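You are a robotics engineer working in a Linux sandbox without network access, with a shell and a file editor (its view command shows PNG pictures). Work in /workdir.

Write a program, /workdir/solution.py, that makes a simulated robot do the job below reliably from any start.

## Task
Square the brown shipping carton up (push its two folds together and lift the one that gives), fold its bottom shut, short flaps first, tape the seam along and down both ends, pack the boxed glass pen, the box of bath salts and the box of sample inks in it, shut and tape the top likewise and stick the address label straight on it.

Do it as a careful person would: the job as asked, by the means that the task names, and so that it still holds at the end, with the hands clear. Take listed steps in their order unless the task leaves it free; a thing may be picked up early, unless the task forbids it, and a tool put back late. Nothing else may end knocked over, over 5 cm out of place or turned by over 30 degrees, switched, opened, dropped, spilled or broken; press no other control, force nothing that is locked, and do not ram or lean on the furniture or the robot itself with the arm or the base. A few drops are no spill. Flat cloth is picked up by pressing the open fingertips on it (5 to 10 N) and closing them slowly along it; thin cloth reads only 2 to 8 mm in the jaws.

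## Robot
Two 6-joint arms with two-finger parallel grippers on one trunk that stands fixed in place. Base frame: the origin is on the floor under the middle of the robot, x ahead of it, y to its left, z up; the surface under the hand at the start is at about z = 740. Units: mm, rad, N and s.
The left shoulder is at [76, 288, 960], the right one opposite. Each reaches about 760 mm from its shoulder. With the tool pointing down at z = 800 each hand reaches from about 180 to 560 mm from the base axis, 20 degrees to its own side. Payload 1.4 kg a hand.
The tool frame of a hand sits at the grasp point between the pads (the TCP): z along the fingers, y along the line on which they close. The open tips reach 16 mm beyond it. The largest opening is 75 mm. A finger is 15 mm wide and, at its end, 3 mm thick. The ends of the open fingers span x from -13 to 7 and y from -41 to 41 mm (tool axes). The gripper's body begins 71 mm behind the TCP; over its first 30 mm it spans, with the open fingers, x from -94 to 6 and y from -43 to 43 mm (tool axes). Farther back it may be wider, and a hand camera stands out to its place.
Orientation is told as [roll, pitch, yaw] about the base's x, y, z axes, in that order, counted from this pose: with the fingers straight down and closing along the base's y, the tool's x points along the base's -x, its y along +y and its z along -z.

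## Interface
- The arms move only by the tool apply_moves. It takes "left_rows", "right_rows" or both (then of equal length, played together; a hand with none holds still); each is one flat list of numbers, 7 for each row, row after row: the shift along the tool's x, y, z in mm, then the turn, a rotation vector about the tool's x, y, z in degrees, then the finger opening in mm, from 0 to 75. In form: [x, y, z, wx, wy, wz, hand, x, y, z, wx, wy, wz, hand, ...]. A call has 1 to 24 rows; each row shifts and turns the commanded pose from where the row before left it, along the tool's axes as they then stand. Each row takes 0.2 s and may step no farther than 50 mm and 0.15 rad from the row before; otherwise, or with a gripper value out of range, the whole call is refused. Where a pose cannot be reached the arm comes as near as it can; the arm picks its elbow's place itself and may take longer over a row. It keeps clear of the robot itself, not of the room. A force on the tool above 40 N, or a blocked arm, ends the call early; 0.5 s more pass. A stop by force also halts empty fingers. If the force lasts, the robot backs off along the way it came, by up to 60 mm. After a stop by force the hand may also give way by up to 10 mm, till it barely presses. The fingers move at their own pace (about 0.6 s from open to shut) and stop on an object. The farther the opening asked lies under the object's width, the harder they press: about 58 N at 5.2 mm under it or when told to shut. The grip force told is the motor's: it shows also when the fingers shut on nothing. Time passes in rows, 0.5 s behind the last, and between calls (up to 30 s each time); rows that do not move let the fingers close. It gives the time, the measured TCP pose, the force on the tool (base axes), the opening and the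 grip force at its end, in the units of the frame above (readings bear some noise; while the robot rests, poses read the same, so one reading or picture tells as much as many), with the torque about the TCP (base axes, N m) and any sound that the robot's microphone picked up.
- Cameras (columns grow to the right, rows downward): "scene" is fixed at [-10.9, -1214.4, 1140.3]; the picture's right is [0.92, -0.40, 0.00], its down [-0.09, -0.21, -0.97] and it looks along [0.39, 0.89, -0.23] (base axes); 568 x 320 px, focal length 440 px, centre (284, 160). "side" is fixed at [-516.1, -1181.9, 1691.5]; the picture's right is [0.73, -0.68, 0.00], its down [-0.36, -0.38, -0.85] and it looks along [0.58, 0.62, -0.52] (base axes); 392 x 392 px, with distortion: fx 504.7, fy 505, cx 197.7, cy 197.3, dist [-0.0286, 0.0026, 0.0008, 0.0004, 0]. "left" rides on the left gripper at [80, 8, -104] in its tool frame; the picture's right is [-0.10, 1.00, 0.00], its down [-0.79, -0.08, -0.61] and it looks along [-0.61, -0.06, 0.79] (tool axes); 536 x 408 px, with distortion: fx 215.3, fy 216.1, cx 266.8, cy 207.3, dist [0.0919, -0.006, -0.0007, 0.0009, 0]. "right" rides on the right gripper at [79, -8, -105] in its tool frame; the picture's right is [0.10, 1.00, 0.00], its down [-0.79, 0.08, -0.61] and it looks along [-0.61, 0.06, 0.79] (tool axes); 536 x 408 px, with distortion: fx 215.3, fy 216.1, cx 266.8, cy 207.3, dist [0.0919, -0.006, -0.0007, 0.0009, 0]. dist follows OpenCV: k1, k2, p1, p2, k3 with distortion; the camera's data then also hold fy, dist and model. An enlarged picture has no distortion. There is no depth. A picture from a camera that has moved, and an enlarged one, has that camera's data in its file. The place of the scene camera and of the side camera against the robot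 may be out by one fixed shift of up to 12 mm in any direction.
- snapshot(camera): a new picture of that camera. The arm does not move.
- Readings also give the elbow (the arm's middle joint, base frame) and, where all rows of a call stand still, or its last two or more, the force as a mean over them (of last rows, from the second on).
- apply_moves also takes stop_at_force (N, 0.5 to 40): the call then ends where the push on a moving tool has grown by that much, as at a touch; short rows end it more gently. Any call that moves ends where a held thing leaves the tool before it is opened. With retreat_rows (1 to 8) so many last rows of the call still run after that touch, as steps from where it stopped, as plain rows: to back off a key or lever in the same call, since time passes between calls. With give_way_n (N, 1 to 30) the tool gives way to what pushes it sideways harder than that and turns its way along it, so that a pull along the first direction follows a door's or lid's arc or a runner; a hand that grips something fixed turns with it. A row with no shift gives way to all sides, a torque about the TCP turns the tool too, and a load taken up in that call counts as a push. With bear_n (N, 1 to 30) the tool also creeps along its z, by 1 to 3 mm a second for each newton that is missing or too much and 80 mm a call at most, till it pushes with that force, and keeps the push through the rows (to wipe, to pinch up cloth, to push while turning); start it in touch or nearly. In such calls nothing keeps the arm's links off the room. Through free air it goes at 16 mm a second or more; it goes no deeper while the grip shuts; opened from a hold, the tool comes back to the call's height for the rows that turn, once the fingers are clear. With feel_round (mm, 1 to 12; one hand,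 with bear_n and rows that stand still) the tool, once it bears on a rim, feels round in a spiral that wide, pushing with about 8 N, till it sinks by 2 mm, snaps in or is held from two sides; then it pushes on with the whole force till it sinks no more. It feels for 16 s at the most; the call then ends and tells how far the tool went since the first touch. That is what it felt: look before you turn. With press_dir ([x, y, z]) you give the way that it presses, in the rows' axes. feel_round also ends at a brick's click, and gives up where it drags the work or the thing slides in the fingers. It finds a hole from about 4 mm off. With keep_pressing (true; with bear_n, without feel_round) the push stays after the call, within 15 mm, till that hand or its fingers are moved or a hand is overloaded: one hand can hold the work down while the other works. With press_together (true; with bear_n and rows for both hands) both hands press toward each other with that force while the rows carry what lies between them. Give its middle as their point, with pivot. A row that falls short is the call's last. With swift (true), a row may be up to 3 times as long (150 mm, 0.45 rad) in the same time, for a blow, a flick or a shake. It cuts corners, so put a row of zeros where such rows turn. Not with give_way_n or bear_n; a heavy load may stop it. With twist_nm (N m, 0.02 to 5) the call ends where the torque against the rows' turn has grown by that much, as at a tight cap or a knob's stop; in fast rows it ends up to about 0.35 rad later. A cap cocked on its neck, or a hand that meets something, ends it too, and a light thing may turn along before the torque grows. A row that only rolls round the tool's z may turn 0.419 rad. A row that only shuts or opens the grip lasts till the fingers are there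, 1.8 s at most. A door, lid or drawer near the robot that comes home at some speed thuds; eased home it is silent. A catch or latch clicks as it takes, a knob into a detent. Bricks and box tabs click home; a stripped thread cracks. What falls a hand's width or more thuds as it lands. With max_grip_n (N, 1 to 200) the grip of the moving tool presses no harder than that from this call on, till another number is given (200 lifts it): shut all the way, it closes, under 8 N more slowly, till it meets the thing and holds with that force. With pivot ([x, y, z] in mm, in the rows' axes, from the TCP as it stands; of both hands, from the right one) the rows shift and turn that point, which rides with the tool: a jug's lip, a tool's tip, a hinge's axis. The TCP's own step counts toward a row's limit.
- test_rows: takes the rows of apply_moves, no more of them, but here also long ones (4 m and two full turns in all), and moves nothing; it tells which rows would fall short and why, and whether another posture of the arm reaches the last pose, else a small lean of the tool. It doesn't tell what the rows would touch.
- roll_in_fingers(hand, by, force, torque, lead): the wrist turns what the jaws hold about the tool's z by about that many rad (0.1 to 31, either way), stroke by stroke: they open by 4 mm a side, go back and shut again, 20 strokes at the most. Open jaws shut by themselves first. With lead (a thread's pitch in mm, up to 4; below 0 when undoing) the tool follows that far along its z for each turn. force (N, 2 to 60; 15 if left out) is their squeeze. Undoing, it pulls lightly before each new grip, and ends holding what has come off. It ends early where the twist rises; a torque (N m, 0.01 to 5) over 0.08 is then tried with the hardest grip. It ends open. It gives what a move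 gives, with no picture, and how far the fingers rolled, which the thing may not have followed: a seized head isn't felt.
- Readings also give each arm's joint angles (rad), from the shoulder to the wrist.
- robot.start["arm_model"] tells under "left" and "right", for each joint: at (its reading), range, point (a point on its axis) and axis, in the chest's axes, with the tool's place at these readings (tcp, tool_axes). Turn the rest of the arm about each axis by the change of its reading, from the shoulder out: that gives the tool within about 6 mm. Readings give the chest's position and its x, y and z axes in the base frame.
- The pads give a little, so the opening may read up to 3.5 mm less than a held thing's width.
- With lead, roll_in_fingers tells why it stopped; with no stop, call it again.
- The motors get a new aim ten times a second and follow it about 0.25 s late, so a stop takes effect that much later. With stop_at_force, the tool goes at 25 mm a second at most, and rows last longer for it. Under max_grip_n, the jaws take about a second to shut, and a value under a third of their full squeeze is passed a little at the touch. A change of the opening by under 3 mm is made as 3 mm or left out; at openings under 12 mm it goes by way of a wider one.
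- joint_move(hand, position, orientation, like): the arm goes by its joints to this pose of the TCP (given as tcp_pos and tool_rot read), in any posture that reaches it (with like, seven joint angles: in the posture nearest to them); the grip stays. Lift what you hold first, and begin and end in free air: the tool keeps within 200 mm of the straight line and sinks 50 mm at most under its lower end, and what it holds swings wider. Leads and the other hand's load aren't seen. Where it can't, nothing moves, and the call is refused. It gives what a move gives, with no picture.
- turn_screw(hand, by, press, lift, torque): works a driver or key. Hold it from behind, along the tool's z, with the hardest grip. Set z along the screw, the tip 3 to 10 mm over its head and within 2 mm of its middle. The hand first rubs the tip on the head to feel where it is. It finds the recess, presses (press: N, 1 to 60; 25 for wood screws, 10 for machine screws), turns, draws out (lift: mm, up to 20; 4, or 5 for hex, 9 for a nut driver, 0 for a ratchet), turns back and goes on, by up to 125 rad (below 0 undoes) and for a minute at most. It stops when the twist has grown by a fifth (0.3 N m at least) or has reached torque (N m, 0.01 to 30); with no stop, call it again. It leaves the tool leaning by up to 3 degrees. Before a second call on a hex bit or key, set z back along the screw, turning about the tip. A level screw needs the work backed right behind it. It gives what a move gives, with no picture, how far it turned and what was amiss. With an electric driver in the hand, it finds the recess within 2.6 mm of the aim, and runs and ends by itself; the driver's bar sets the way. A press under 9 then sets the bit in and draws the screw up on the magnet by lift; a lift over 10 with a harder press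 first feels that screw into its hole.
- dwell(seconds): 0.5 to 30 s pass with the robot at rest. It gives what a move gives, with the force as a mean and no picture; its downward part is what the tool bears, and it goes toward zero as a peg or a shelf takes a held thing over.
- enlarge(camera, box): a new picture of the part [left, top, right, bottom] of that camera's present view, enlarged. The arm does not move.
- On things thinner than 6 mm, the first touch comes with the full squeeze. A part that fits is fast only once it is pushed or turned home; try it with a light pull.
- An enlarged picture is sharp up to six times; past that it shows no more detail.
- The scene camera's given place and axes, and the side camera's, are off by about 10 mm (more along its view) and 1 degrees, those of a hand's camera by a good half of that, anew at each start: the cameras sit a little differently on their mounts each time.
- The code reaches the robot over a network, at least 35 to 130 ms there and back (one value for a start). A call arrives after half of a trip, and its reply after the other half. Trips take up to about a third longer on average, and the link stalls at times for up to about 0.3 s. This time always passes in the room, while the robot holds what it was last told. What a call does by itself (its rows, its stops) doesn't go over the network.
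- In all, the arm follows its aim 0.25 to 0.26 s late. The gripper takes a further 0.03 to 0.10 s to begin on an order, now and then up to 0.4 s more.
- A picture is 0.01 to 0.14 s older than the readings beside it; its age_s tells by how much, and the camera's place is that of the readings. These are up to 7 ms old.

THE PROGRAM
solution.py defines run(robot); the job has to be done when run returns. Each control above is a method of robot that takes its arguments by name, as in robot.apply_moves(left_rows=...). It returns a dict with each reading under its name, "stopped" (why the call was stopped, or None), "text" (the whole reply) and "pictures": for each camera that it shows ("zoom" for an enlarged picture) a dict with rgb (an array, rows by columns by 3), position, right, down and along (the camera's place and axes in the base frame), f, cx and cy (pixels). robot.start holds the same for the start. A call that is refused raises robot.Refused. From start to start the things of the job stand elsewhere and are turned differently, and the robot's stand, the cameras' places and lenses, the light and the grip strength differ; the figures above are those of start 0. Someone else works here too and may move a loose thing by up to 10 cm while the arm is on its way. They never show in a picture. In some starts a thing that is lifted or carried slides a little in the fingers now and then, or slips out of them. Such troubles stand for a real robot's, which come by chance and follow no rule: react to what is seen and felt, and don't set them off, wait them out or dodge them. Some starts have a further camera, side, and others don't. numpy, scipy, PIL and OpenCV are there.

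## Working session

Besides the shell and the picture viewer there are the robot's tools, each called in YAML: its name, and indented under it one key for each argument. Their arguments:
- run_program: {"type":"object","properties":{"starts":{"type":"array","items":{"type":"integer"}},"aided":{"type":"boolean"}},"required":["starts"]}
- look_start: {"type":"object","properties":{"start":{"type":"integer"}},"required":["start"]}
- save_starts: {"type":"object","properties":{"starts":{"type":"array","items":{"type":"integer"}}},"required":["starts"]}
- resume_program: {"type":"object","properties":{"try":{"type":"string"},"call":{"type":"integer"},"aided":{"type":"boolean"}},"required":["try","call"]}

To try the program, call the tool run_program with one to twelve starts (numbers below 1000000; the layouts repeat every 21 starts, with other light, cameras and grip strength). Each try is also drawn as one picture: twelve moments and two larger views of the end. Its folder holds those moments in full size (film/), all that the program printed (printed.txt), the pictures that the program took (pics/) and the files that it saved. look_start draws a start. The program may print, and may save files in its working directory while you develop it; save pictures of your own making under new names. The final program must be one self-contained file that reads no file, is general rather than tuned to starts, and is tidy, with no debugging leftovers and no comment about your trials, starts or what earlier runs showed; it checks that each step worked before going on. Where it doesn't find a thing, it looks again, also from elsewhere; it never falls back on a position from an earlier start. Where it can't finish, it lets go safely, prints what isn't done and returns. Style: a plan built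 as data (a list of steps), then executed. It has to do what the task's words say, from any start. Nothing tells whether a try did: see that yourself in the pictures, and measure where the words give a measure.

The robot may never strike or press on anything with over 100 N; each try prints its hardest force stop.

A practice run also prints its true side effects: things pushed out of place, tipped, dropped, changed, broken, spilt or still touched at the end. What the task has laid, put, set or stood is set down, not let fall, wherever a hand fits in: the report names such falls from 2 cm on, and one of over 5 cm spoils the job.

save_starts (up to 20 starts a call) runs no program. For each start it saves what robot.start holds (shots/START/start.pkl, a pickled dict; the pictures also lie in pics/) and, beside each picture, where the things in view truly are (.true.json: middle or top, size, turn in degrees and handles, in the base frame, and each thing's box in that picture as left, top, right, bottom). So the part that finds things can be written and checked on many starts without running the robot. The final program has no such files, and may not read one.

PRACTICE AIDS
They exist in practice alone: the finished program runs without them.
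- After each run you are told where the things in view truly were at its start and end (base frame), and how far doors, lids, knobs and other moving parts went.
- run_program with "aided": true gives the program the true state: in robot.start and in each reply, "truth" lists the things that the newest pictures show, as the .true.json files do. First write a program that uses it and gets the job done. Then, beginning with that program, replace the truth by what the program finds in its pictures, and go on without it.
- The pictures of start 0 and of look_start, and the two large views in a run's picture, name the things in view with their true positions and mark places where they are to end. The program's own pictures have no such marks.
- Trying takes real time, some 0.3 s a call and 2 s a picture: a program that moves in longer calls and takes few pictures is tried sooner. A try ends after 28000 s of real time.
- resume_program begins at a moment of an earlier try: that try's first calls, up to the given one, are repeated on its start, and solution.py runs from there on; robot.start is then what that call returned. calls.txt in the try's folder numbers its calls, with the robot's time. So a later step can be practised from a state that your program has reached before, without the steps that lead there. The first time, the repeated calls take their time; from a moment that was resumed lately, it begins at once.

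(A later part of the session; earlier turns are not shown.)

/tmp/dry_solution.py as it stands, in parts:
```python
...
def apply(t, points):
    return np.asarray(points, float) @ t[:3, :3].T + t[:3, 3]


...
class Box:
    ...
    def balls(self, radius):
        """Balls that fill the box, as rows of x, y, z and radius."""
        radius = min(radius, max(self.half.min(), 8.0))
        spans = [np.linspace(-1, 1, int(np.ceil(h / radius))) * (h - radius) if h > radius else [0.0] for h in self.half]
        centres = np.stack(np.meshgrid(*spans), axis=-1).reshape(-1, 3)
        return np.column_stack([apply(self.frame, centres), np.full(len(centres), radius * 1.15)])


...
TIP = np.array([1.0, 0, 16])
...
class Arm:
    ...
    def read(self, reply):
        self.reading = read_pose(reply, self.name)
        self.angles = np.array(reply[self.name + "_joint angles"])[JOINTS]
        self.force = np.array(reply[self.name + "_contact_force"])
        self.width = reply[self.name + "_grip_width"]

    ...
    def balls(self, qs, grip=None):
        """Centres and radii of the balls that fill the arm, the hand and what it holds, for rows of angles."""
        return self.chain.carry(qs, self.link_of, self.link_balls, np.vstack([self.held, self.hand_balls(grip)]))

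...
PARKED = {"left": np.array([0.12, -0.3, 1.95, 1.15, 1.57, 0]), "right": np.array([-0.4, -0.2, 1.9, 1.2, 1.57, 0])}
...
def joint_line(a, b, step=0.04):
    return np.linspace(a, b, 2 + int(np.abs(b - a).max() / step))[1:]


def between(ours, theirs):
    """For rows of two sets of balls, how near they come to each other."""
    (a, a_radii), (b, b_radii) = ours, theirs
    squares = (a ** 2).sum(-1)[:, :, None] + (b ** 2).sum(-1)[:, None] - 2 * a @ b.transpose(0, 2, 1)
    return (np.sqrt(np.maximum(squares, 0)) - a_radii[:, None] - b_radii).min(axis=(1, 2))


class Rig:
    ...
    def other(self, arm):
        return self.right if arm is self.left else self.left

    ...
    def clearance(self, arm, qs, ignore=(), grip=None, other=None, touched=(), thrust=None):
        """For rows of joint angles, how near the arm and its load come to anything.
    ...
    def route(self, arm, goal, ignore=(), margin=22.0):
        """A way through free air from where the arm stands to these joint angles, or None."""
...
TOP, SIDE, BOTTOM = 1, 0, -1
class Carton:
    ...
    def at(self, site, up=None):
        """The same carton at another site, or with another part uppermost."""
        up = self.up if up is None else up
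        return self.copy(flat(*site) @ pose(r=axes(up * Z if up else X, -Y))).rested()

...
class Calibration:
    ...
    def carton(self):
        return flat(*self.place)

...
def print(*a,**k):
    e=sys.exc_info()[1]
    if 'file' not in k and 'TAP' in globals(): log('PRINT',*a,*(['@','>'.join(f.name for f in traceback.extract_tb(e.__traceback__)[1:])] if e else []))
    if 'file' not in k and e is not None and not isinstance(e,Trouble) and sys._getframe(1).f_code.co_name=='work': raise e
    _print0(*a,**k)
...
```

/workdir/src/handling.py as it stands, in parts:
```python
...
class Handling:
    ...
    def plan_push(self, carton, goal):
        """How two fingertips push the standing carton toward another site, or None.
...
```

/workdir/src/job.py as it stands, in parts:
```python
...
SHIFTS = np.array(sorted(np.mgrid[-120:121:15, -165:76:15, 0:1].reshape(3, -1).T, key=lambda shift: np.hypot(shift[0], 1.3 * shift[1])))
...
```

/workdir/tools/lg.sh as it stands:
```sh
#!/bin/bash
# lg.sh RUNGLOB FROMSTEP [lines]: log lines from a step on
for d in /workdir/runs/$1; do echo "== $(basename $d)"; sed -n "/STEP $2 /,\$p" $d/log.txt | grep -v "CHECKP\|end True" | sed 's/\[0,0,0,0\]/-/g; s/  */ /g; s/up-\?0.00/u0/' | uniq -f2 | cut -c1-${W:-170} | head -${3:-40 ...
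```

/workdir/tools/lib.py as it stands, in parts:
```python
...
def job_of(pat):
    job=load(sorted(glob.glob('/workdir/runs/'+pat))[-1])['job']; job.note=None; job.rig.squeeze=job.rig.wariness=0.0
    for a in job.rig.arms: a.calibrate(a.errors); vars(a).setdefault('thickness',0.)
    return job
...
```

```bash
cd /workdir && cat src/rig.py
```

```text
# ----------------------------------------------------------------------------------------------------------------------
# Moving and looking
# ----------------------------------------------------------------------------------------------------------------------

TRUNK = [Box(pose(), [-200, -420, 740], [164, 420, 885]), Box(pose(), [-120, -55, 800], [0, 55, 1800])]
PARKED = {"left": np.array([0.12, -0.3, 1.95, 1.15, 1.57, 0]), "right": np.array([-0.4, -0.2, 1.9, 1.2, 1.57, 0])}
JOINT_WEIGHTS = np.array([1.0, 1, 0.8, 0.5, 0.4, 0.25])
FADING = 0.025                                                    # the turn of a joint, in rad, after which its correction is stale
Way = namedtuple("Way", "poses qs picks cost")


def joint_line(a, b, step=0.04):
    return np.linspace(a, b, 2 + int(np.abs(b - a).max() / step))[1:]


def between(ours, theirs):
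    """For rows of two sets of balls, how near they come to each other."""
    (a, a_radii), (b, b_radii) = ours, theirs
    squares = (a ** 2).sum(-1)[:, :, None] + (b ** 2).sum(-1)[:, None] - 2 * a @ b.transpose(0, 2, 1)
    return (np.sqrt(np.maximum(squares, 0)) - a_radii[:, None] - b_radii).min(axis=(1, 2))


class Rig:
    """Both arms, their cameras and the things that they must keep clear of."""

    def __init__(self, robot):
        self.robot = robot
        self.left, self.right = self.arms = [Arm(name, robot.start) for name in HANDS]
        self.obstacles, self.heard = {}, ""
        self.squeeze = 0.0                                        # mm by which plans may cut into their safety margins
        self.wariness = 0.0                                       # mm that the robot's guard has wanted between the arms beyond them
        self.random = np.random.default_rng(0)

    def other(self, arm):
        return self.right if arm is self.left else self.left

    def besides(self, *names):
        """The boxes of all obstacles but these."""
        return [box for name, boxes in self.obstacles.items() if name not in names for box in boxes]

    @contextmanager
    def without(self, *names, **instead):
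        """For planning, lets these obstacles be gone for a while, and others be there instead."""
        obstacles, self.obstacles = self.obstacles, {name: boxes for name, boxes in self.obstacles.items() if name not in names} | instead
        try:
            yield
        finally:
            self.obstacles = obstacles

    def call(self, name, **arguments):
        try:
            reply = getattr(self.robot, name)(**arguments)
        except self.robot.Refused as refusal:
            raise Trouble(f"the robot refused {name}: {refusal}") from refusal
        self.heard += " ".join(re.findall(r"heard:.*", reply["text"]))
        if "left_tcp_pos" in reply:
            for arm in self.arms:
                arm.read(reply)
        return reply

    def look(self, arm, at=None, span=None):
        """A picture of the hand's camera, or one enlarged to so many mm around a point."""
        if at is None:
            picture = Picture(self.call("snapshot", camera=arm.name)["pictures"][arm.name])
        else:
            seen = apply(inv(arm.tool @ arm.camera), at)
            (u, v), half = arm.lens.project(seen)[0], np.clip(arm.lens.focal[0] * span / 2 / seen[2], 34, 200)
            u, v = np.clip(u, 1.3 * half, arm.lens.width - 1.3 * half), np.clip(v, half, arm.lens.height - half)
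            box = [int(k) for k in (u - 1.3 * half, v - half, u + 1.3 * half, v + half)]
            picture = Picture(self.call("enlarge", camera=arm.name, box=box)["pictures"]["zoom"])
        return self.placed(arm, picture)

    def watch(self, arm, points, distances, elevations=(35, 80), bearings=(-180, 180)):
        """A picture of these points, from a free posture that shows them well.

        Distances, elevations and bearings are the ranges in which the camera may be, from the points' middle."""
        middle, other = np.mean(points, axis=0), self.other(arm)
        far, up, about, roll, above = self.random.uniform(*np.transpose([distances, elevations, bearings, (-180, 180), (5, 28)]), (3000, 5)).T
        eyes = middle + far[:, None] * (spun(Z, np.radians(about)) @ spun(Y, -np.radians(up)))[..., 0]
        tools = arm.aimed(eyes, middle, roll, above)
        qs, slack = arm.chain.inverse(tools)
        qs, cameras = qs[slack > 0.05], tools[slack > 0.05] @ arm.camera
        seen = (points - cameras[:, None, :3, 3]) @ cameras[:, :3, :3]
        lens = arm.lens
        lens.hidden = arm.own_mask(lens)
        shown = lens.clear(lens.project(seen.reshape(-1, 3))).reshape(seen.shape[:2]) & (seen[..., 2] > 15)
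        centres, radii = other.balls(other.goal)
        balls = (centres - cameras[:, None, :3, 3]) @ cameras[:, :3, :3]
        shown &= ((balls ** 2).sum(axis=2)[:, None] - np.maximum(unit(seen) @ balls.swapaxes(1, 2), 0) ** 2 > radii ** 2).all(axis=2)
        costs = np.linalg.norm((qs - arm.goal) * JOINT_WEIGHTS, axis=1) - 10 * shown.mean(axis=1) + far[slack > 0.05] / 300
        qs = qs[np.argsort(costs)[:150]]
        for q in qs[self.clearance(arm, qs) > 25][:3] if len(qs) else ():
            try:
                self.travel(arm, q)
                return self.look(arm)
            except Trouble:
                continue
        return self.look(arm)

    def placed(self, arm, picture):
        picture.arm, picture.bent, picture.tool = arm, arm.bent, arm.tool
        picture.frame, other = picture.tool @ arm.camera, self.other(arm)
        ours, theirs = (np.column_stack([centres[0], radii]) for centres, radii in (arm.balls(arm.q), other.balls(other.q)))
        picture.cover(arm.own_mask(picture), np.vstack([ours[:9], theirs]))
        grey = picture.find_grey()
        picture.grey = arm.grey = arm.grey if grey is None else grey
        return picture

    def play(self, paths, pushes=None, **options):
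        """Moves arms through rows of joint angles, together. Tells whether they went all the way."""
        count, pushes = max(len(path) for path in paths.values()), pushes or {}
        rows, states = {arm: [] for arm in paths}, {arm: [(arm.sent, arm.goal, arm.push)] for arm in paths}
        for k in range(count):
            aims = {}
            for arm, path in paths.items():
                q = path[min(k, len(path) - 1)]
                arm.way = np.where(np.abs(q - arm.goal) > 1e-3, np.sign(q - arm.goal), arm.way)
                arm.lead = arm.lead * np.exp(-np.abs(q - arm.goal) / FADING)
                if arm in pushes:
                    arm.push = pushes[arm][min(k, len(pushes[arm]) - 1)]
                arm.goal, aims[arm] = q, arm.aim(q)
            parts = 1 + int(max(max(np.divide(gap(arm.sent, aims[arm]), (49, 8.4))) for arm in paths))
            for arm in paths:
                start = arm.sent
                for part in range(parts):
                    aim = blend(start, aims[arm], (part + 1) / parts)
                    step, arm.sent = inv(arm.sent) @ aim, aim
                    rows[arm].append([*step[:3, 3], *np.degrees(logm(step[:3, :3])), arm.grip])
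                    states[arm].append((arm.sent, arm.goal, arm.push))
        for done in range(0, len(next(iter(rows.values()))), 24):
            batch = {arm.name + "_rows": np.ravel(rows[arm][done:done + 24]).tolist() for arm in paths}
            reply = self.call("apply_moves", **batch, **options)
            cut_short = reply["stopped"] or "out of reach" in reply["text"]
            if cut_short:
                self.take_stock(reply, {arm: states[arm][done:] for arm in paths})
            if any(arm.has_lost_load() for arm in paths):
                raise Trouble("a hand has lost what it held")
            if cut_short:
                return False
        return True

    def take_stock(self, reply, states):
        """Works out what the arms are commanded to after a call that has ended early. The states are those between its rows."""
        shortfalls = re.findall(r"(left|right) hand out of reach\D*(\d+).*?short by ([\d.]+) mm and ([\d.]+) rad", reply["text"])
        self.wariness += 8 * ("other arm" in reply["text"])
        for arm in states:
            arm.resume()
            arm.adrift = True
            for hand, row, distance, angle in () if reply["stopped"] else sorted(shortfalls, key=lambda fall: fall[0] == arm.name)[-1:]:
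                (before, _, _), (after, _, _) = states[arm][int(row) - 1:int(row) + 1]
                missing = np.dot([float(distance), np.degrees(float(angle))], [1, 5]) / (np.dot(gap(before, after), [1, 5]) + 1e-6)
                arm.sent = blend(after, before, min(missing, 1) * (hand == arm.name))

    def align(self, arm):
        """Commands the arm's pose outright, so that the steps of further rows start from a known one."""
        aim = arm.aim(arm.goal)
        angles = Rotation.from_matrix(aim[:3, :3] @ DOWN.T).as_euler("xyz")
        with suppress(Trouble):
            self.call("joint_move", hand=arm.name, position=aim[:3, 3].tolist(), orientation=angles.tolist(), like=np.insert(arm.angles, 2, 0).tolist())
            arm.sent, arm.adrift = aim, False

    def settle(self, *arms, within=2.0, at=TIP, rounds=3):
        """Corrects the aims until the tools have come to where they are wanted. Tells whether nothing is in their way."""
        for _ in range(rounds):
            before = {arm: (arm.lag(at), arm.lead) for arm in arms
                      if max(np.linalg.norm(arm.lag(at)), gap(arm.tool, arm.target)[1] / 0.7) > within}
            if not before:
                break
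            for arm in before:
                error = arm.goal - arm.q
                error[np.abs(error) < 2e-3] = 0
                arm.lead = np.clip(arm.lead + np.where(error * arm.way < 0, 0.5, 0.8) * error, -0.35, 0.35)
                arm.way = np.where(error != 0, np.sign(error), arm.way)
            self.play({arm: [arm.goal] for arm in before})
            if any(lag @ lag > 25 and arm.lag(at) @ lag > 0.75 * lag @ lag for arm, (lag, _) in before.items()):
                for arm, (_, lead) in before.items():
                    arm.lead = lead
                return False
        return True

    def fingers(self, openings, **options):
        """Opens or shuts fingers, and waits till they are at rest."""
        for arm, opening in openings.items():
            arm.grip = float(opening)
        for _ in range(3):
            before = {arm: arm.width for arm in openings}
            self.play({arm: [arm.goal] * 3 for arm in openings}, **options)
            if all(min(abs(arm.width - arm.grip), 4 * abs(arm.width - before[arm])) < 3 for arm in openings):
                break

    def straight(self, goals, thrusts=None, step=25.0, degrees=6.0, rows=1, at=TIP, **options):
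        """Moves tools together along straight lines, each to a pose or through a list of poses.

        Thrusts are the forces with which the point "at" of a tool shall push when it gets to these poses."""
        point = {arm: pose(at[arm] if isinstance(at, dict) else at) for arm in goals}
        keys = {arm: np.array([arm.target, *np.reshape(poses, (-1, 4, 4))]) @ point[arm] for arm, poses in goals.items()}
        count = len(next(iter(keys.values()))) - 1
        marks = [k + (part + 1) / parts for k in range(count)
                 for parts in [max(rows, *(len(line(poses[k:k + 2], step, degrees)) for poses in keys.values()))]
                 for part in range(parts)]
        paths, pushes = {}, {}
        for arm, poses in keys.items():
            legs = [int(np.ceil(mark)) - 1 for mark in marks]
            paths[arm] = arm.follow([blend(poses[k], poses[k + 1], mark - k) for k, mark in zip(legs, marks)] @ inv(point[arm]))
            if paths[arm] is None:
                raise Trouble(f"the {arm.name} arm cannot follow its way")
            forces = np.vstack([arm.thrust, np.broadcast_to((thrusts or {}).get(arm, np.zeros(3)), (count, 3))])
            pushes[arm] = [arm.bend_for(q, forces[k] + (mark - k) * (forces[k + 1] - forces[k]), point[arm][:3, 3])
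                           for q, k, mark in zip(paths[arm], legs, marks)]
            arm.thrust = forces[-1]
        if not self.play(paths, pushes, **options):
            raise Trouble("a move has been stopped short")

    def clearance(self, arm, qs, ignore=(), grip=None, other=None, touched=(), thrust=None):
        """For rows of joint angles, how near the arm and its load come to anything.

        The other arm counts where it stands, or at the given angles; ignore names obstacles, "table" or "arm".
        The touched boxes count as well, but not for the fingertips, which push with the given thrust."""
        centres, radii = arm.balls(qs, grip)
        heights = centres[..., 2] - radii - TABLE
        room = np.minimum(heights[:, :len(arm.link_of)].min(axis=1) - 6, 200)
        if "table" not in ignore:
            room = np.minimum(room, heights.min(axis=1))
        for box in TRUNK:
            room = np.minimum(room, (box.distance(centres[:, 4:]) - radii[4:]).min(axis=1))
        if room.min() < 30:
            guarded, sizes = arm.commanded_balls(qs, grip)
            room = np.minimum(room, (TRUNK[0].distance(guarded[:, 4:]) - sizes[4:]).min(axis=1))
        shoulder = np.linalg.norm(centres[:, 15:, None] - centres[:, None, :4], axis=-1) - radii[15:, None] - radii[:4]
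        room = np.minimum(room, shoulder.min(axis=(1, 2)) - 10)
        for box in self.besides(*ignore):
            room = np.minimum(room, (box.distance(centres) - radii).min(axis=1))
        for box in touched:
            apart = box.distance(centres[:, :-8]) - radii[:-8]
            room = np.minimum(room, (apart + np.where(radii[:-8] < 8.5, 8, 0)).min(axis=1))
        if "arm" not in ignore:
            partner = self.other(arm)
            room = np.minimum(room, between((centres, radii), partner.balls(partner.goal if other is None else other)) - 8)
            theirs = partner.commanded_balls((partner.goal if other is None else other) + partner.push)
            for aims in [qs] if thrust is None else [qs, qs + arm.bend_for(qs, thrust)]:
                room = np.minimum(room, between(arm.commanded_balls(aims, grip), theirs) - 6 - self.wariness)
        return room

    def plan(self, arm, layers, costs=0.0, links=None, touched=None, others=None, room=5.0, **scene):
        """Finds the best row of poses, one out of each layer, or None.

        Links tell which choice may follow which (True: only the same one); else any that differs little may. For each
        layer, touched gives boxes that only the fingertips may come near, and others the other arm's angles."""
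        layers = np.asarray(layers)
        qs, slack = (a.reshape(layers.shape[:2] + a.shape[1:]) for a in arm.chain.inverse(layers))
        price = np.where(slack > 0, costs + 60 * np.maximum(0.3 - slack, 0) ** 2, np.inf)
        alive, totals, parents = [], None, []
        for k in range(len(layers)):
            here = np.flatnonzero(np.isfinite(price[k]))
            if k and len(here):
                allowed = here[:, None] == alive[-1] if links is True else np.ones((len(here), len(totals)), bool)
                to, of = np.nonzero(allowed if np.ndim(links) < 2 else links[np.ix_(here, alive[-1])])
                steps, ways = np.abs(qs[k, here[to]] - qs[k - 1, alive[-1][of]]), np.full(allowed.shape, np.inf)
                ways[to, of] = np.where(steps.max(axis=1) < 0.9, totals[of] + 6 * (steps ** 2).sum(axis=1), np.inf)
                here, ways = (a[np.isfinite(ways).any(axis=1)] for a in (here, ways))
            if not len(here):
                return None
            free = self.clearance(arm, qs[k, here], other=None if others is None else others[k],
                                  touched=touched[k] if touched else (), **scene)
            good = free >= room - self.squeeze
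            if not good.any():
                return None
            totals = price[k, here[good]] + 0.01 * np.maximum(25 - free[good], 0) ** 2
            if k:
                totals += ways[good].min(axis=1)
                parents.append(ways[good].argmin(axis=1))
            alive.append(here[good])
        picks = [np.argmin(totals)]
        for parent in parents[::-1]:
            picks.insert(0, parent[picks[0]])
        picks = [options[pick] for options, pick in zip(alive, picks)]
        rows = np.arange(len(layers))
        return Way(layers[rows, picks], qs[rows, picks], picks, totals.min())

    def choose(self, arm, ways, costs=0.0, **options):
        """The best of several rows of poses, or None."""
        return self.plan(arm, np.swapaxes(ways, 0, 1), np.divide(costs, len(ways[0])), True, **options)

    def plan_both(self, wishes):
        """Ways for both arms that keep clear of each other, or None. The wishes are the arguments of plan."""
        best = None
        for leader, follower in (self.arms, self.arms[::-1]):
            one = self.plan(leader, **{**wishes[leader], "ignore": (*wishes[leader].get("ignore", ()), "arm")})
            if one is None:
                return None
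            with leader.supposing(grip=wishes[leader]["grip"]):
                two = self.plan(follower, **wishes[follower], others=one.qs)
            if two is not None and (best is None or one.cost + two.cost < sum(way.cost for way in best.values())):
                best = {leader: one, follower: two}
        return best

    def route(self, arm, goal, ignore=(), margin=22.0):
        """A way through free air from where the arm stands to these joint angles, or None."""
        start = arm.goal
        ends = np.array([start, goal])
        near_ends = np.minimum(self.clearance(arm, ends, ignore) - 2, margin)
        weight = JOINT_WEIGHTS

        def free(a, b):
            qs = joint_line(a, b)
            away = np.abs((qs[:, None] - ends) * weight).sum(axis=2)
            return (self.clearance(arm, qs, ignore) >= np.minimum(margin, (near_ends + 40 * away).min(axis=1))).all()

        def grow(tree, towards, reach):
            nodes, parents = tree
            k = np.argmin((((np.array(nodes) - towards) * weight) ** 2).sum(axis=1))
            distance = np.linalg.norm((towards - nodes[k]) * weight)
            new = nodes[k] + (towards - nodes[k]) * min(1, reach / max(distance, 1e-9))
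            if not free(nodes[k], new):
                return None
            nodes.append(new)
            parents.append(k)
            return new

        def branch(tree):
            k, nodes = len(tree[0]) - 1, []
            while k >= 0:
                nodes.append(tree[0][k])
                k = tree[1][k]
            return nodes

        way = [start, goal] if free(start, goal) else None
        trees = [([start], [-1]), ([goal], [-1])]
        for n in range(1500):
            if way:
                break
            towards = start + (goal - start) * self.random.random() + self.random.normal(0, 0.25 + n / 1200, 6) / np.sqrt(weight)
            new = grow(trees[n % 2], np.clip(towards, arm.chain.low, arm.chain.high), self.random.uniform(0.08, 0.5))
            if new is not None and grow(trees[1 - n % 2], new, 9) is not None:
                way = branch(trees[0])[::-1] + branch(trees[1])[1:]
        if not way:
            return None
        if len(way) > 2:
            way = [start] + [q for a, b in zip(way, way[1:]) for q in joint_line(a, b, 0.2)]
            for _ in range(40):
                i, j = np.sort(self.random.integers(0, len(way), 2))
                if j > i + 1 and free(way[i], way[j]):
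                    way = way[:i + 1] + list(joint_line(way[i], way[j], 0.2)) + way[j + 1:]
        return np.array([q for a, b in zip(way, way[1:]) for q in joint_line(a, b, 0.02)])

    def travel(self, arm, goal, ignore=(), pace=1.0):
        """Takes the arm through free air to a pose or to joint angles."""
        if np.ndim(goal) == 2:
            (goal,), (slack,) = arm.chain.inverse(goal)
            if slack < -0.03:
                raise Trouble(f"a pose is out of the {arm.name} arm's reach")
        for _ in range(3):
            way = self.route(arm, goal, ignore)
            if way is None:
                break
            tools = arm.chain.motions(np.vstack([arm.goal, way]))[:, 5] @ arm.chain.tool
            lengths = [max(np.divide(gap(a, b), (38, 6.8))) for a, b in zip(tools, tools[1:])]
            lengths = np.maximum(lengths, np.abs(np.diff(np.vstack([arm.goal, way]), axis=0)).max(axis=1) / 0.16) / pace
            marks = np.r_[0, np.cumsum(lengths)]
            stops = np.linspace(0, marks[-1], 2 + int(marks[-1]))[1:]
            rows = np.column_stack([np.interp(stops, marks, column) for column in np.vstack([arm.goal, way]).T])
            arm.relax()
            if self.play({arm: rows}):
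                if arm.adrift or np.linalg.norm(arm.lag()) > 15:
                    self.align(arm)
                return
            self.withdraw(arm)
        raise Trouble(f"the {arm.name} arm finds no free way")

    def park(self, arm):
        """Takes an arm out of the way."""
        if np.abs(arm.goal - PARKED[arm.name]).max() > 0.1:
            arm.adrift = True
            self.travel(arm, PARKED[arm.name])

    def gather(self, goals):
        """Takes the arms to their joint angles, first the one that the other leaves more room for."""
        def room(arm):
            return between(arm.balls(joint_line(arm.goal, goals[arm])), self.other(arm).balls(self.other(arm).goal)).min()
        order = sorted(goals, key=room, reverse=True)
        if len(order) > 1 and room(order[0]) < 35:
            self.park(order[1])
        for arm in order:
            self.travel(arm, goals[arm])

    def withdraw(self, arm):
        """Ends all pushing, and backs the hand off from what it may touch."""
        arm.goal, arm.adrift = np.clip(arm.q, arm.chain.low, arm.chain.high), True
        arm.relax()
        self.align(arm)
        self.play({arm: [arm.goal] * 2})
        if self.clearance(arm, arm.goal)[0] < 20:
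            back = -arm.target[:3, 2]
            ways = [line([arm.target, shifted(arm.target, 45 * unit(way))], 15) for way in (back, back + Z, Z, back + 0.3 * Z + arm.side * Y)]
            ways = [qs for qs in map(arm.follow, ways) if qs is not None]
            if ways:
                self.play({arm: max(ways, key=lambda qs: self.clearance(arm, qs).sum())})
```

```bash
cd /workdir && W=200 tools/lg.sh 103_start141 9 30 | head -32; grep sites runs/103_start141/log.txt; ls runs/103_start141; sed -n 1,80p exp/common.py
```

```text
== 103_start141
220 411s STEP 9 stand the carton bottom up
226 426s . arrived l[-1.8 0. -0.8] r[-0.1 0.4 -0.1] | [318.8, -228.8, 5.0] u0 c91.8 - -
228 429s . clamped l[ 2.2 -0.3 0.5] r[-0.1 1.5 -0.7] | [320.2, -228.0, 4.7] u0 c90.2 - -
230 438s . carried l[2.1 0.2 5. ] r[-3. 4.3 3.6] | [380.0, -196.1, -4.1] up-1.00 c100.2 - -
235 449s seen [384.4, -199.1, -4.3] up-1.00 c96.0 [0,2,5,1] [-1,0,0,0] cpu1
235 449s true [381.1, -196.5, -4.0] up-1.00 c97.0 - [0,0,1,0] 
235 449s STEP 10 fold the short flaps of the bottom
237 456s PRINT fold the short flaps of the bottom: the left arm finds no free way @ fold_short_flaps>fold>arrange>bring_nearer>push>work_along>go_to>gather>travel
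247 476s seen [383.2, -199.3, -4.5] up-1.00 c95.7 [1,3,4,0] [-1,-1,0,0] cpu1
247 476s true [381.1, -196.5, -4.0] up-1.00 c97.0 - [0,0,1,0] 
249 485s PRINT fold the short flaps of the bottom: the left arm finds no free way @ fold_short_flaps>fold>arrange>bring_nearer>push>work_along>go_to>gather>travel
259 502s seen [383.9, -198.7, -4.0] up-1.00 c96.1 [1,2,4,1] [0,-1,0,0] cpu1
259 502s true [381.1, -196.5, -4.0] up-1.00 c97.0 - [0,0,1,0] 
261 509s PRINT fold the short flaps of the bottom: the left arm finds no free way @ fold_short_flaps>fold>arrange>bring_nearer>push>work_along>go_to>gather>travel
271 527s seen [383.4, -198.1, -4.3] up-1.00 c96.3 [1,3,4,2] [0,0,1,-1] cpu1
271 527s true [381.1, -196.5, -4.0] up-1.00 c97.0 - [0,0,1,0] 
276 546s . arrived l[-0.1 -0.6 -0.6] r[ 0.1 -0.2 -0.6] | [381.1, -196.4, -4.0] up-1.00 c97.0 - [0,0,1,0]
277 548s . borne 0.0 [0.0, 0.0, 0.0] [0.0, 0.0, 0.0] l[1.4 0.9 0.7] r[-0.3 -0.4 -1.5] | [381.1, -196.6, -3.9] up-1.00 c96.6 [0,1,0,1] [0,0,1,0]
278 550s . borne 0.4 [-0.2, -2.8, -0.8] [0.2, 2.6, -0.8] l[ 1.4 -1. 0.8] r[-1.5 1.8 -1.9] | [381.0, -197.2, -4.0] up-1.00 c96.5 [0,10,0,8] [0,0,1,0]
279 551s . borne 0.9 [-0.4, -5.0, -1.6] [0.3, 4.5, -1.5] l[ 1.7 -1.4 0.9] r[-1.5 1.6 -1.9] | [381.1, -197.1, -4.0] up-1.00 c96.3 [0,17,0,15] [0,0,1,0]
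280 552s . borne 1.4 [-0.4, -5.1, -2.2] [0.3, 4.4, -1.9] l[ 1.7 -1.7 1.4] r[-2.1 1. -1.1] | [381.1, -197.0, -3.9] up-1.00 c96.2 [0,23,0,22] [1,0,1,0]
281 553s . borne 1.8 [-0.3, -4.6, -2.8] [0.3, 4.0, -2.4] l[ 2.4 -0.7 0.8] r[-1.1 0.8 -0.5] | [382.0, -196.5, -3.4] up-1.00 c95.5 [0,30,0,29] [1,0,1,0]
282 554s . borne 2.2 [-0.3, -4.3, -3.4] [0.3, 3.6, -2.8] l[ 2.7 -1.2 1.1] r[-1.3 0.7 -0.2] | [381.8, -196.5, -3.1] up-1.00 c95.2 [-1,37,-1,36] [1,0,1,0]
283 555s . borne 2.7 [-0.3, -3.9, -4.0] [0.2, 3.2, -3.3] l[ 2.7 -1.3 -0.2] r[-1.8 1.5 0.8] | [381.4, -196.2, -2.9] up-1.00 c94.6 [-1,44,-1,44] [1,0,1,0]
284 556s . borne 3.2 [-0.2, -3.3, -4.4] [0.2, 2.7, -3.6] l[ 2.9 -1.3 -1.5] r[-1.6 1.5 1.6] | [381.5, -196.1, -2.7] up-1.00 c94.2 [-1,50,-2,52] [1,0,0,0]
285 557s . borne 3.6 [-0.2, -2.5, -4.4] [0.2, 2.2, -3.9] l[ 2.5 -0.8 0.9] r[-0.5 2. 2. ] | [381.4, -196.3, -2.7] up-1.00 c93.7 [-2,57,-2,58] [1,0,0,0]
286 558s . borne 4.0 [-0.1, -1.9, -4.7] [0.1, 1.8, -4.2] l[ 1.7 -0.7 -1.9] r[0.5 2.2 1.1] | [381.2, -196.0, -2.5] up-1.00 c93.2 [-2,66,-2,66] [1,0,0,0]
287 559s . borne 4.5 [-0.1, -1.2, -4.2] [0.1, 1.2, -4.0] l[ 2. -0.6 -0.2] r[1.2 2.7 2.3] | [381.1, -196.3, -2.5] up-1.00 c92.9 [-2,72,-2,72] [1,0,0,0]
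288 560s . borne 5.0 [-0.0, -0.6, -3.9] [0.0, 0.6, -4.1] l[ 0.5 -1.1 -3.2] r[2.2 1.7 1. ] | [381.1, -196.3, -2.4] up-1.00 c92.5 [-2,80,-2,82] [1,0,0,0]
289 561s . borne 5.4 [-0.0, -0.1, -3.4] [0.0, 0.1, -4.0] l[ 1.1 -2.2 0.1] r[2.7 3.1 2.4] | [381.1, -196.3, -2.4] up-1.00 c92.4 [-2,86,-2,86] [1,0,0,0]
63 120s   sites {1: [420, -180, 3], -1: [430, -185, 3], 0: [320.0, -230.0, 3.0]} {1: 40, -1: 40} {1: [330.0, -270.0, 3.0], -1: [340.0, -215.0, -5.0]} [ 420 -180    3]
calls.txt
cases
ck_0063_s3.pkl
ck_0063_s4.pkl
ck_0136_s5.pkl
ck_0164_s6.pkl
ck_0182_s7.pkl
ck_0201_s8.pkl
ck_0220_s9.pkl
ck_0235_s10.pkl
ck_0315_s11.pkl
ck_0415_s12.pkl
ck_0499_s13.pkl
ck_0576_s14.pkl
ck_0653_s15.pkl
ck_0702_s16.pkl
ck_0757_s17.pkl
ck_0807_s18.pkl
ck_0878_s19.pkl
ck_0963_s20.pkl
ck_1039_s21.pkl
ck_1039_s22.pkl
ck_1063_s23.pkl
ck_1065_s24.pkl
film
film.png
joints.pkl
log.txt
looks
pics
printed.txt
solution.py
trace.txt
class Job: pass
def truth_obstacles(rig, board_x):
    t=TAP.truth
    for k in ('pen','bath_salts','sample_inks','red_tape_gun','label_feeder'):
        if k in t:
            s=np.array(t[k]['size']); rig.obstacles[k]=[Box(pose(t[k]['centre'],rot(Z,t[k]['yaw'])),-s/2,s/2)]
    rig.obstacles['board']=[Box(pose([board_x,-200,TABLE],rot(Y,20)),[0,-300,0],[200,300,320])]
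def park(rig,arm):
    rig.travel(arm,np.array([-0.5,-0.2,1.9,1.2,1.57,0]))
def calibrate(job,views=7):
    rig=job.rig; cal=job.cal=Calibration(rig)
    for a in rig.arms[::-1]:
        p=Picture(rig.robot.start['pictures'][a.name]); print('mount',a.find_mount(p)); cal.add(rig.placed(a,p))
    for a in rig.arms[::-1]:
        park(rig,rig.other(a))
        for k in range(views):
            rig.travel(a,cal.next_view(a)); ok=cal.add(rig.look(a)); print(a.name,ok,round(cal.misfit,2),cal.places)
        print(a.errors)
def tframe(job,k):
    t=TAP.truth[k]; return job.G@pose(t['centre'],rot(Z,t['yaw']))
def t_obstacles(job):
    for k in ('pen','bath_salts','sample_inks','red_tape_gun','label_feeder'):
        if k in TAP.truth:
            s=np.array(TAP.truth[k]['size']); job.rig.obstacles[k]=[Box(tframe(job,k),-s/2,s/2)]
    if 'address_label' in TAP.truth:
        F=tframe(job,'address_label'); job.rig.obstacles['label_feeder']=[Box(F,[-60,-35,-75],[60,85,2]),Box(F,[-40,-60,-6],[40,57,4])]
```

```bash
cd /workdir && cat > /tmp/t2.py <<'E'
exec(open('/workdir/tools/lib.py').read())
import time
job=job_of('103_start141/ck_*_s10.pkl'); rig=job.rig; hands=job.hands
c=hands.carton; print(c.site,c.corner,hands.guesses)
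site=job.sites[BOTTOM]
def remoteness(carton): return np.linalg.norm((carton.site - site) * [1, 1, 2])
goals=[c.at(site+s) for s in SHIFTS[:13]]
push=next(p for p in filter(None,(hands.plan_push(c,g) for g in goals)) if remoteness(p.stages[-1])<0.85*remoteness(c))
print(push.stages[-1].site)
for arm,way in push.ways.items():
    print(arm.name,way.cost)
    for p,q in zip(way.poses,way.qs): print(' ',apply(p,TIP).round(),p[:3,2].round(2),q.round(2),rig.clearance(arm,q,('arm',),grip=0).round(1))
for a in rig.arms: a.grip=0; print(a.name,a.goal.round(2))
L,R=rig.arms
def room(arm): return between(arm.balls(joint_line(arm.goal, push.ways[arm].qs[0])), rig.other(arm).balls(rig.other(arm).goal)).min()
print([room(a) for a in rig.arms])
for rq in (R.goal,PARKED['right'],push.ways[R].qs[0]):
    R.goal=rq; t=time.time()
    print([rig.route(L,push.ways[L].qs[0]) is not None for _ in range(3)],rig.clearance(L,push.ways[L].qs[0]),time.time()-t)
E
python3 /tmp/t2.py
```

```text
[ 384.4 -199.1   -4.3] 95.9733493525574 []
[ 429.8 -199.6    3. ]
right 14.392103330975853
  [ 281. -261.  887.] [ 0.7 -0.1 -0.7] [ 0.8 -0.6  2.8  0.4  2.2 -0.8] [18.3]
  [ 300. -263.  887.] [ 0.7 -0.1 -0.7] [ 0.7 -0.5  2.8  0.3  2.1 -0.9] [-1.7]
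  [ 327. -268.  887.] [ 0.7 -0.1 -0.7] [ 0.6 -0.4  2.8  0.2  2.1 -1. ] [-9.4]
  [ 354. -274.  887.] [ 0.7 -0.1 -0.7] [ 0.5 -0.3  2.7  0.1  2.  -1.1] [-18.7]
  [ 338. -275.  887.] [ 0.7 -0.1 -0.7] [ 0.5 -0.4  2.8  0.1  2.  -1.1] [-11.]
  [ 324. -275. 1017.] [ 0.9 -0.  -0.4] [ 0.6 -0.9  2.6  0.4  2.1 -0.9] [13.7]
left 8.676565414279718
  [ 290. -122.  887.] [ 0.7 -0.7 -0.2] [ 1.3  0.4  2.4 -1.1  2.  -0.3] [19.3]
  [ 310. -123.  887.] [ 0.7 -0.7 -0.2] [ 1.2  0.5  2.4 -1.1  2.  -0.3] [-0.7]
  [ 329. -128.  887.] [ 0.9 -0.4 -0.1] [ 1.3  0.6  2.2 -1.1  2.4  0.1] [-4.]
  [ 347. -134.  887.] [ 0.9 -0.4 -0.1] [ 1.2  0.6  2.2 -1.1  2.4  0.1] [-9.6]
  [ 331. -135.  887.] [ 0.9 -0.4 -0.1] [ 1.3  0.6  2.2 -1.1  2.4  0.1] [-5.4]
  [ 317. -135. 1017.] [ 0.8 -0.6  0.1] [ 1.2  0.2  2.3 -1.1  2.1 -0. ] [7.5]
left [0.5 0.2 2.  0.3 0.7 1.7]
right [ 0.2 -0.1  1.7  1.4  1.5  0.1]
[np.float64(122.89144690773216), np.float64(127.3170378865195)]
[True, True, True] [19.3] 3.3279266357421875
[True, True, True] [19.3] 1.953458309173584
[True, False, True] [19.3] 9.448070049285889
```

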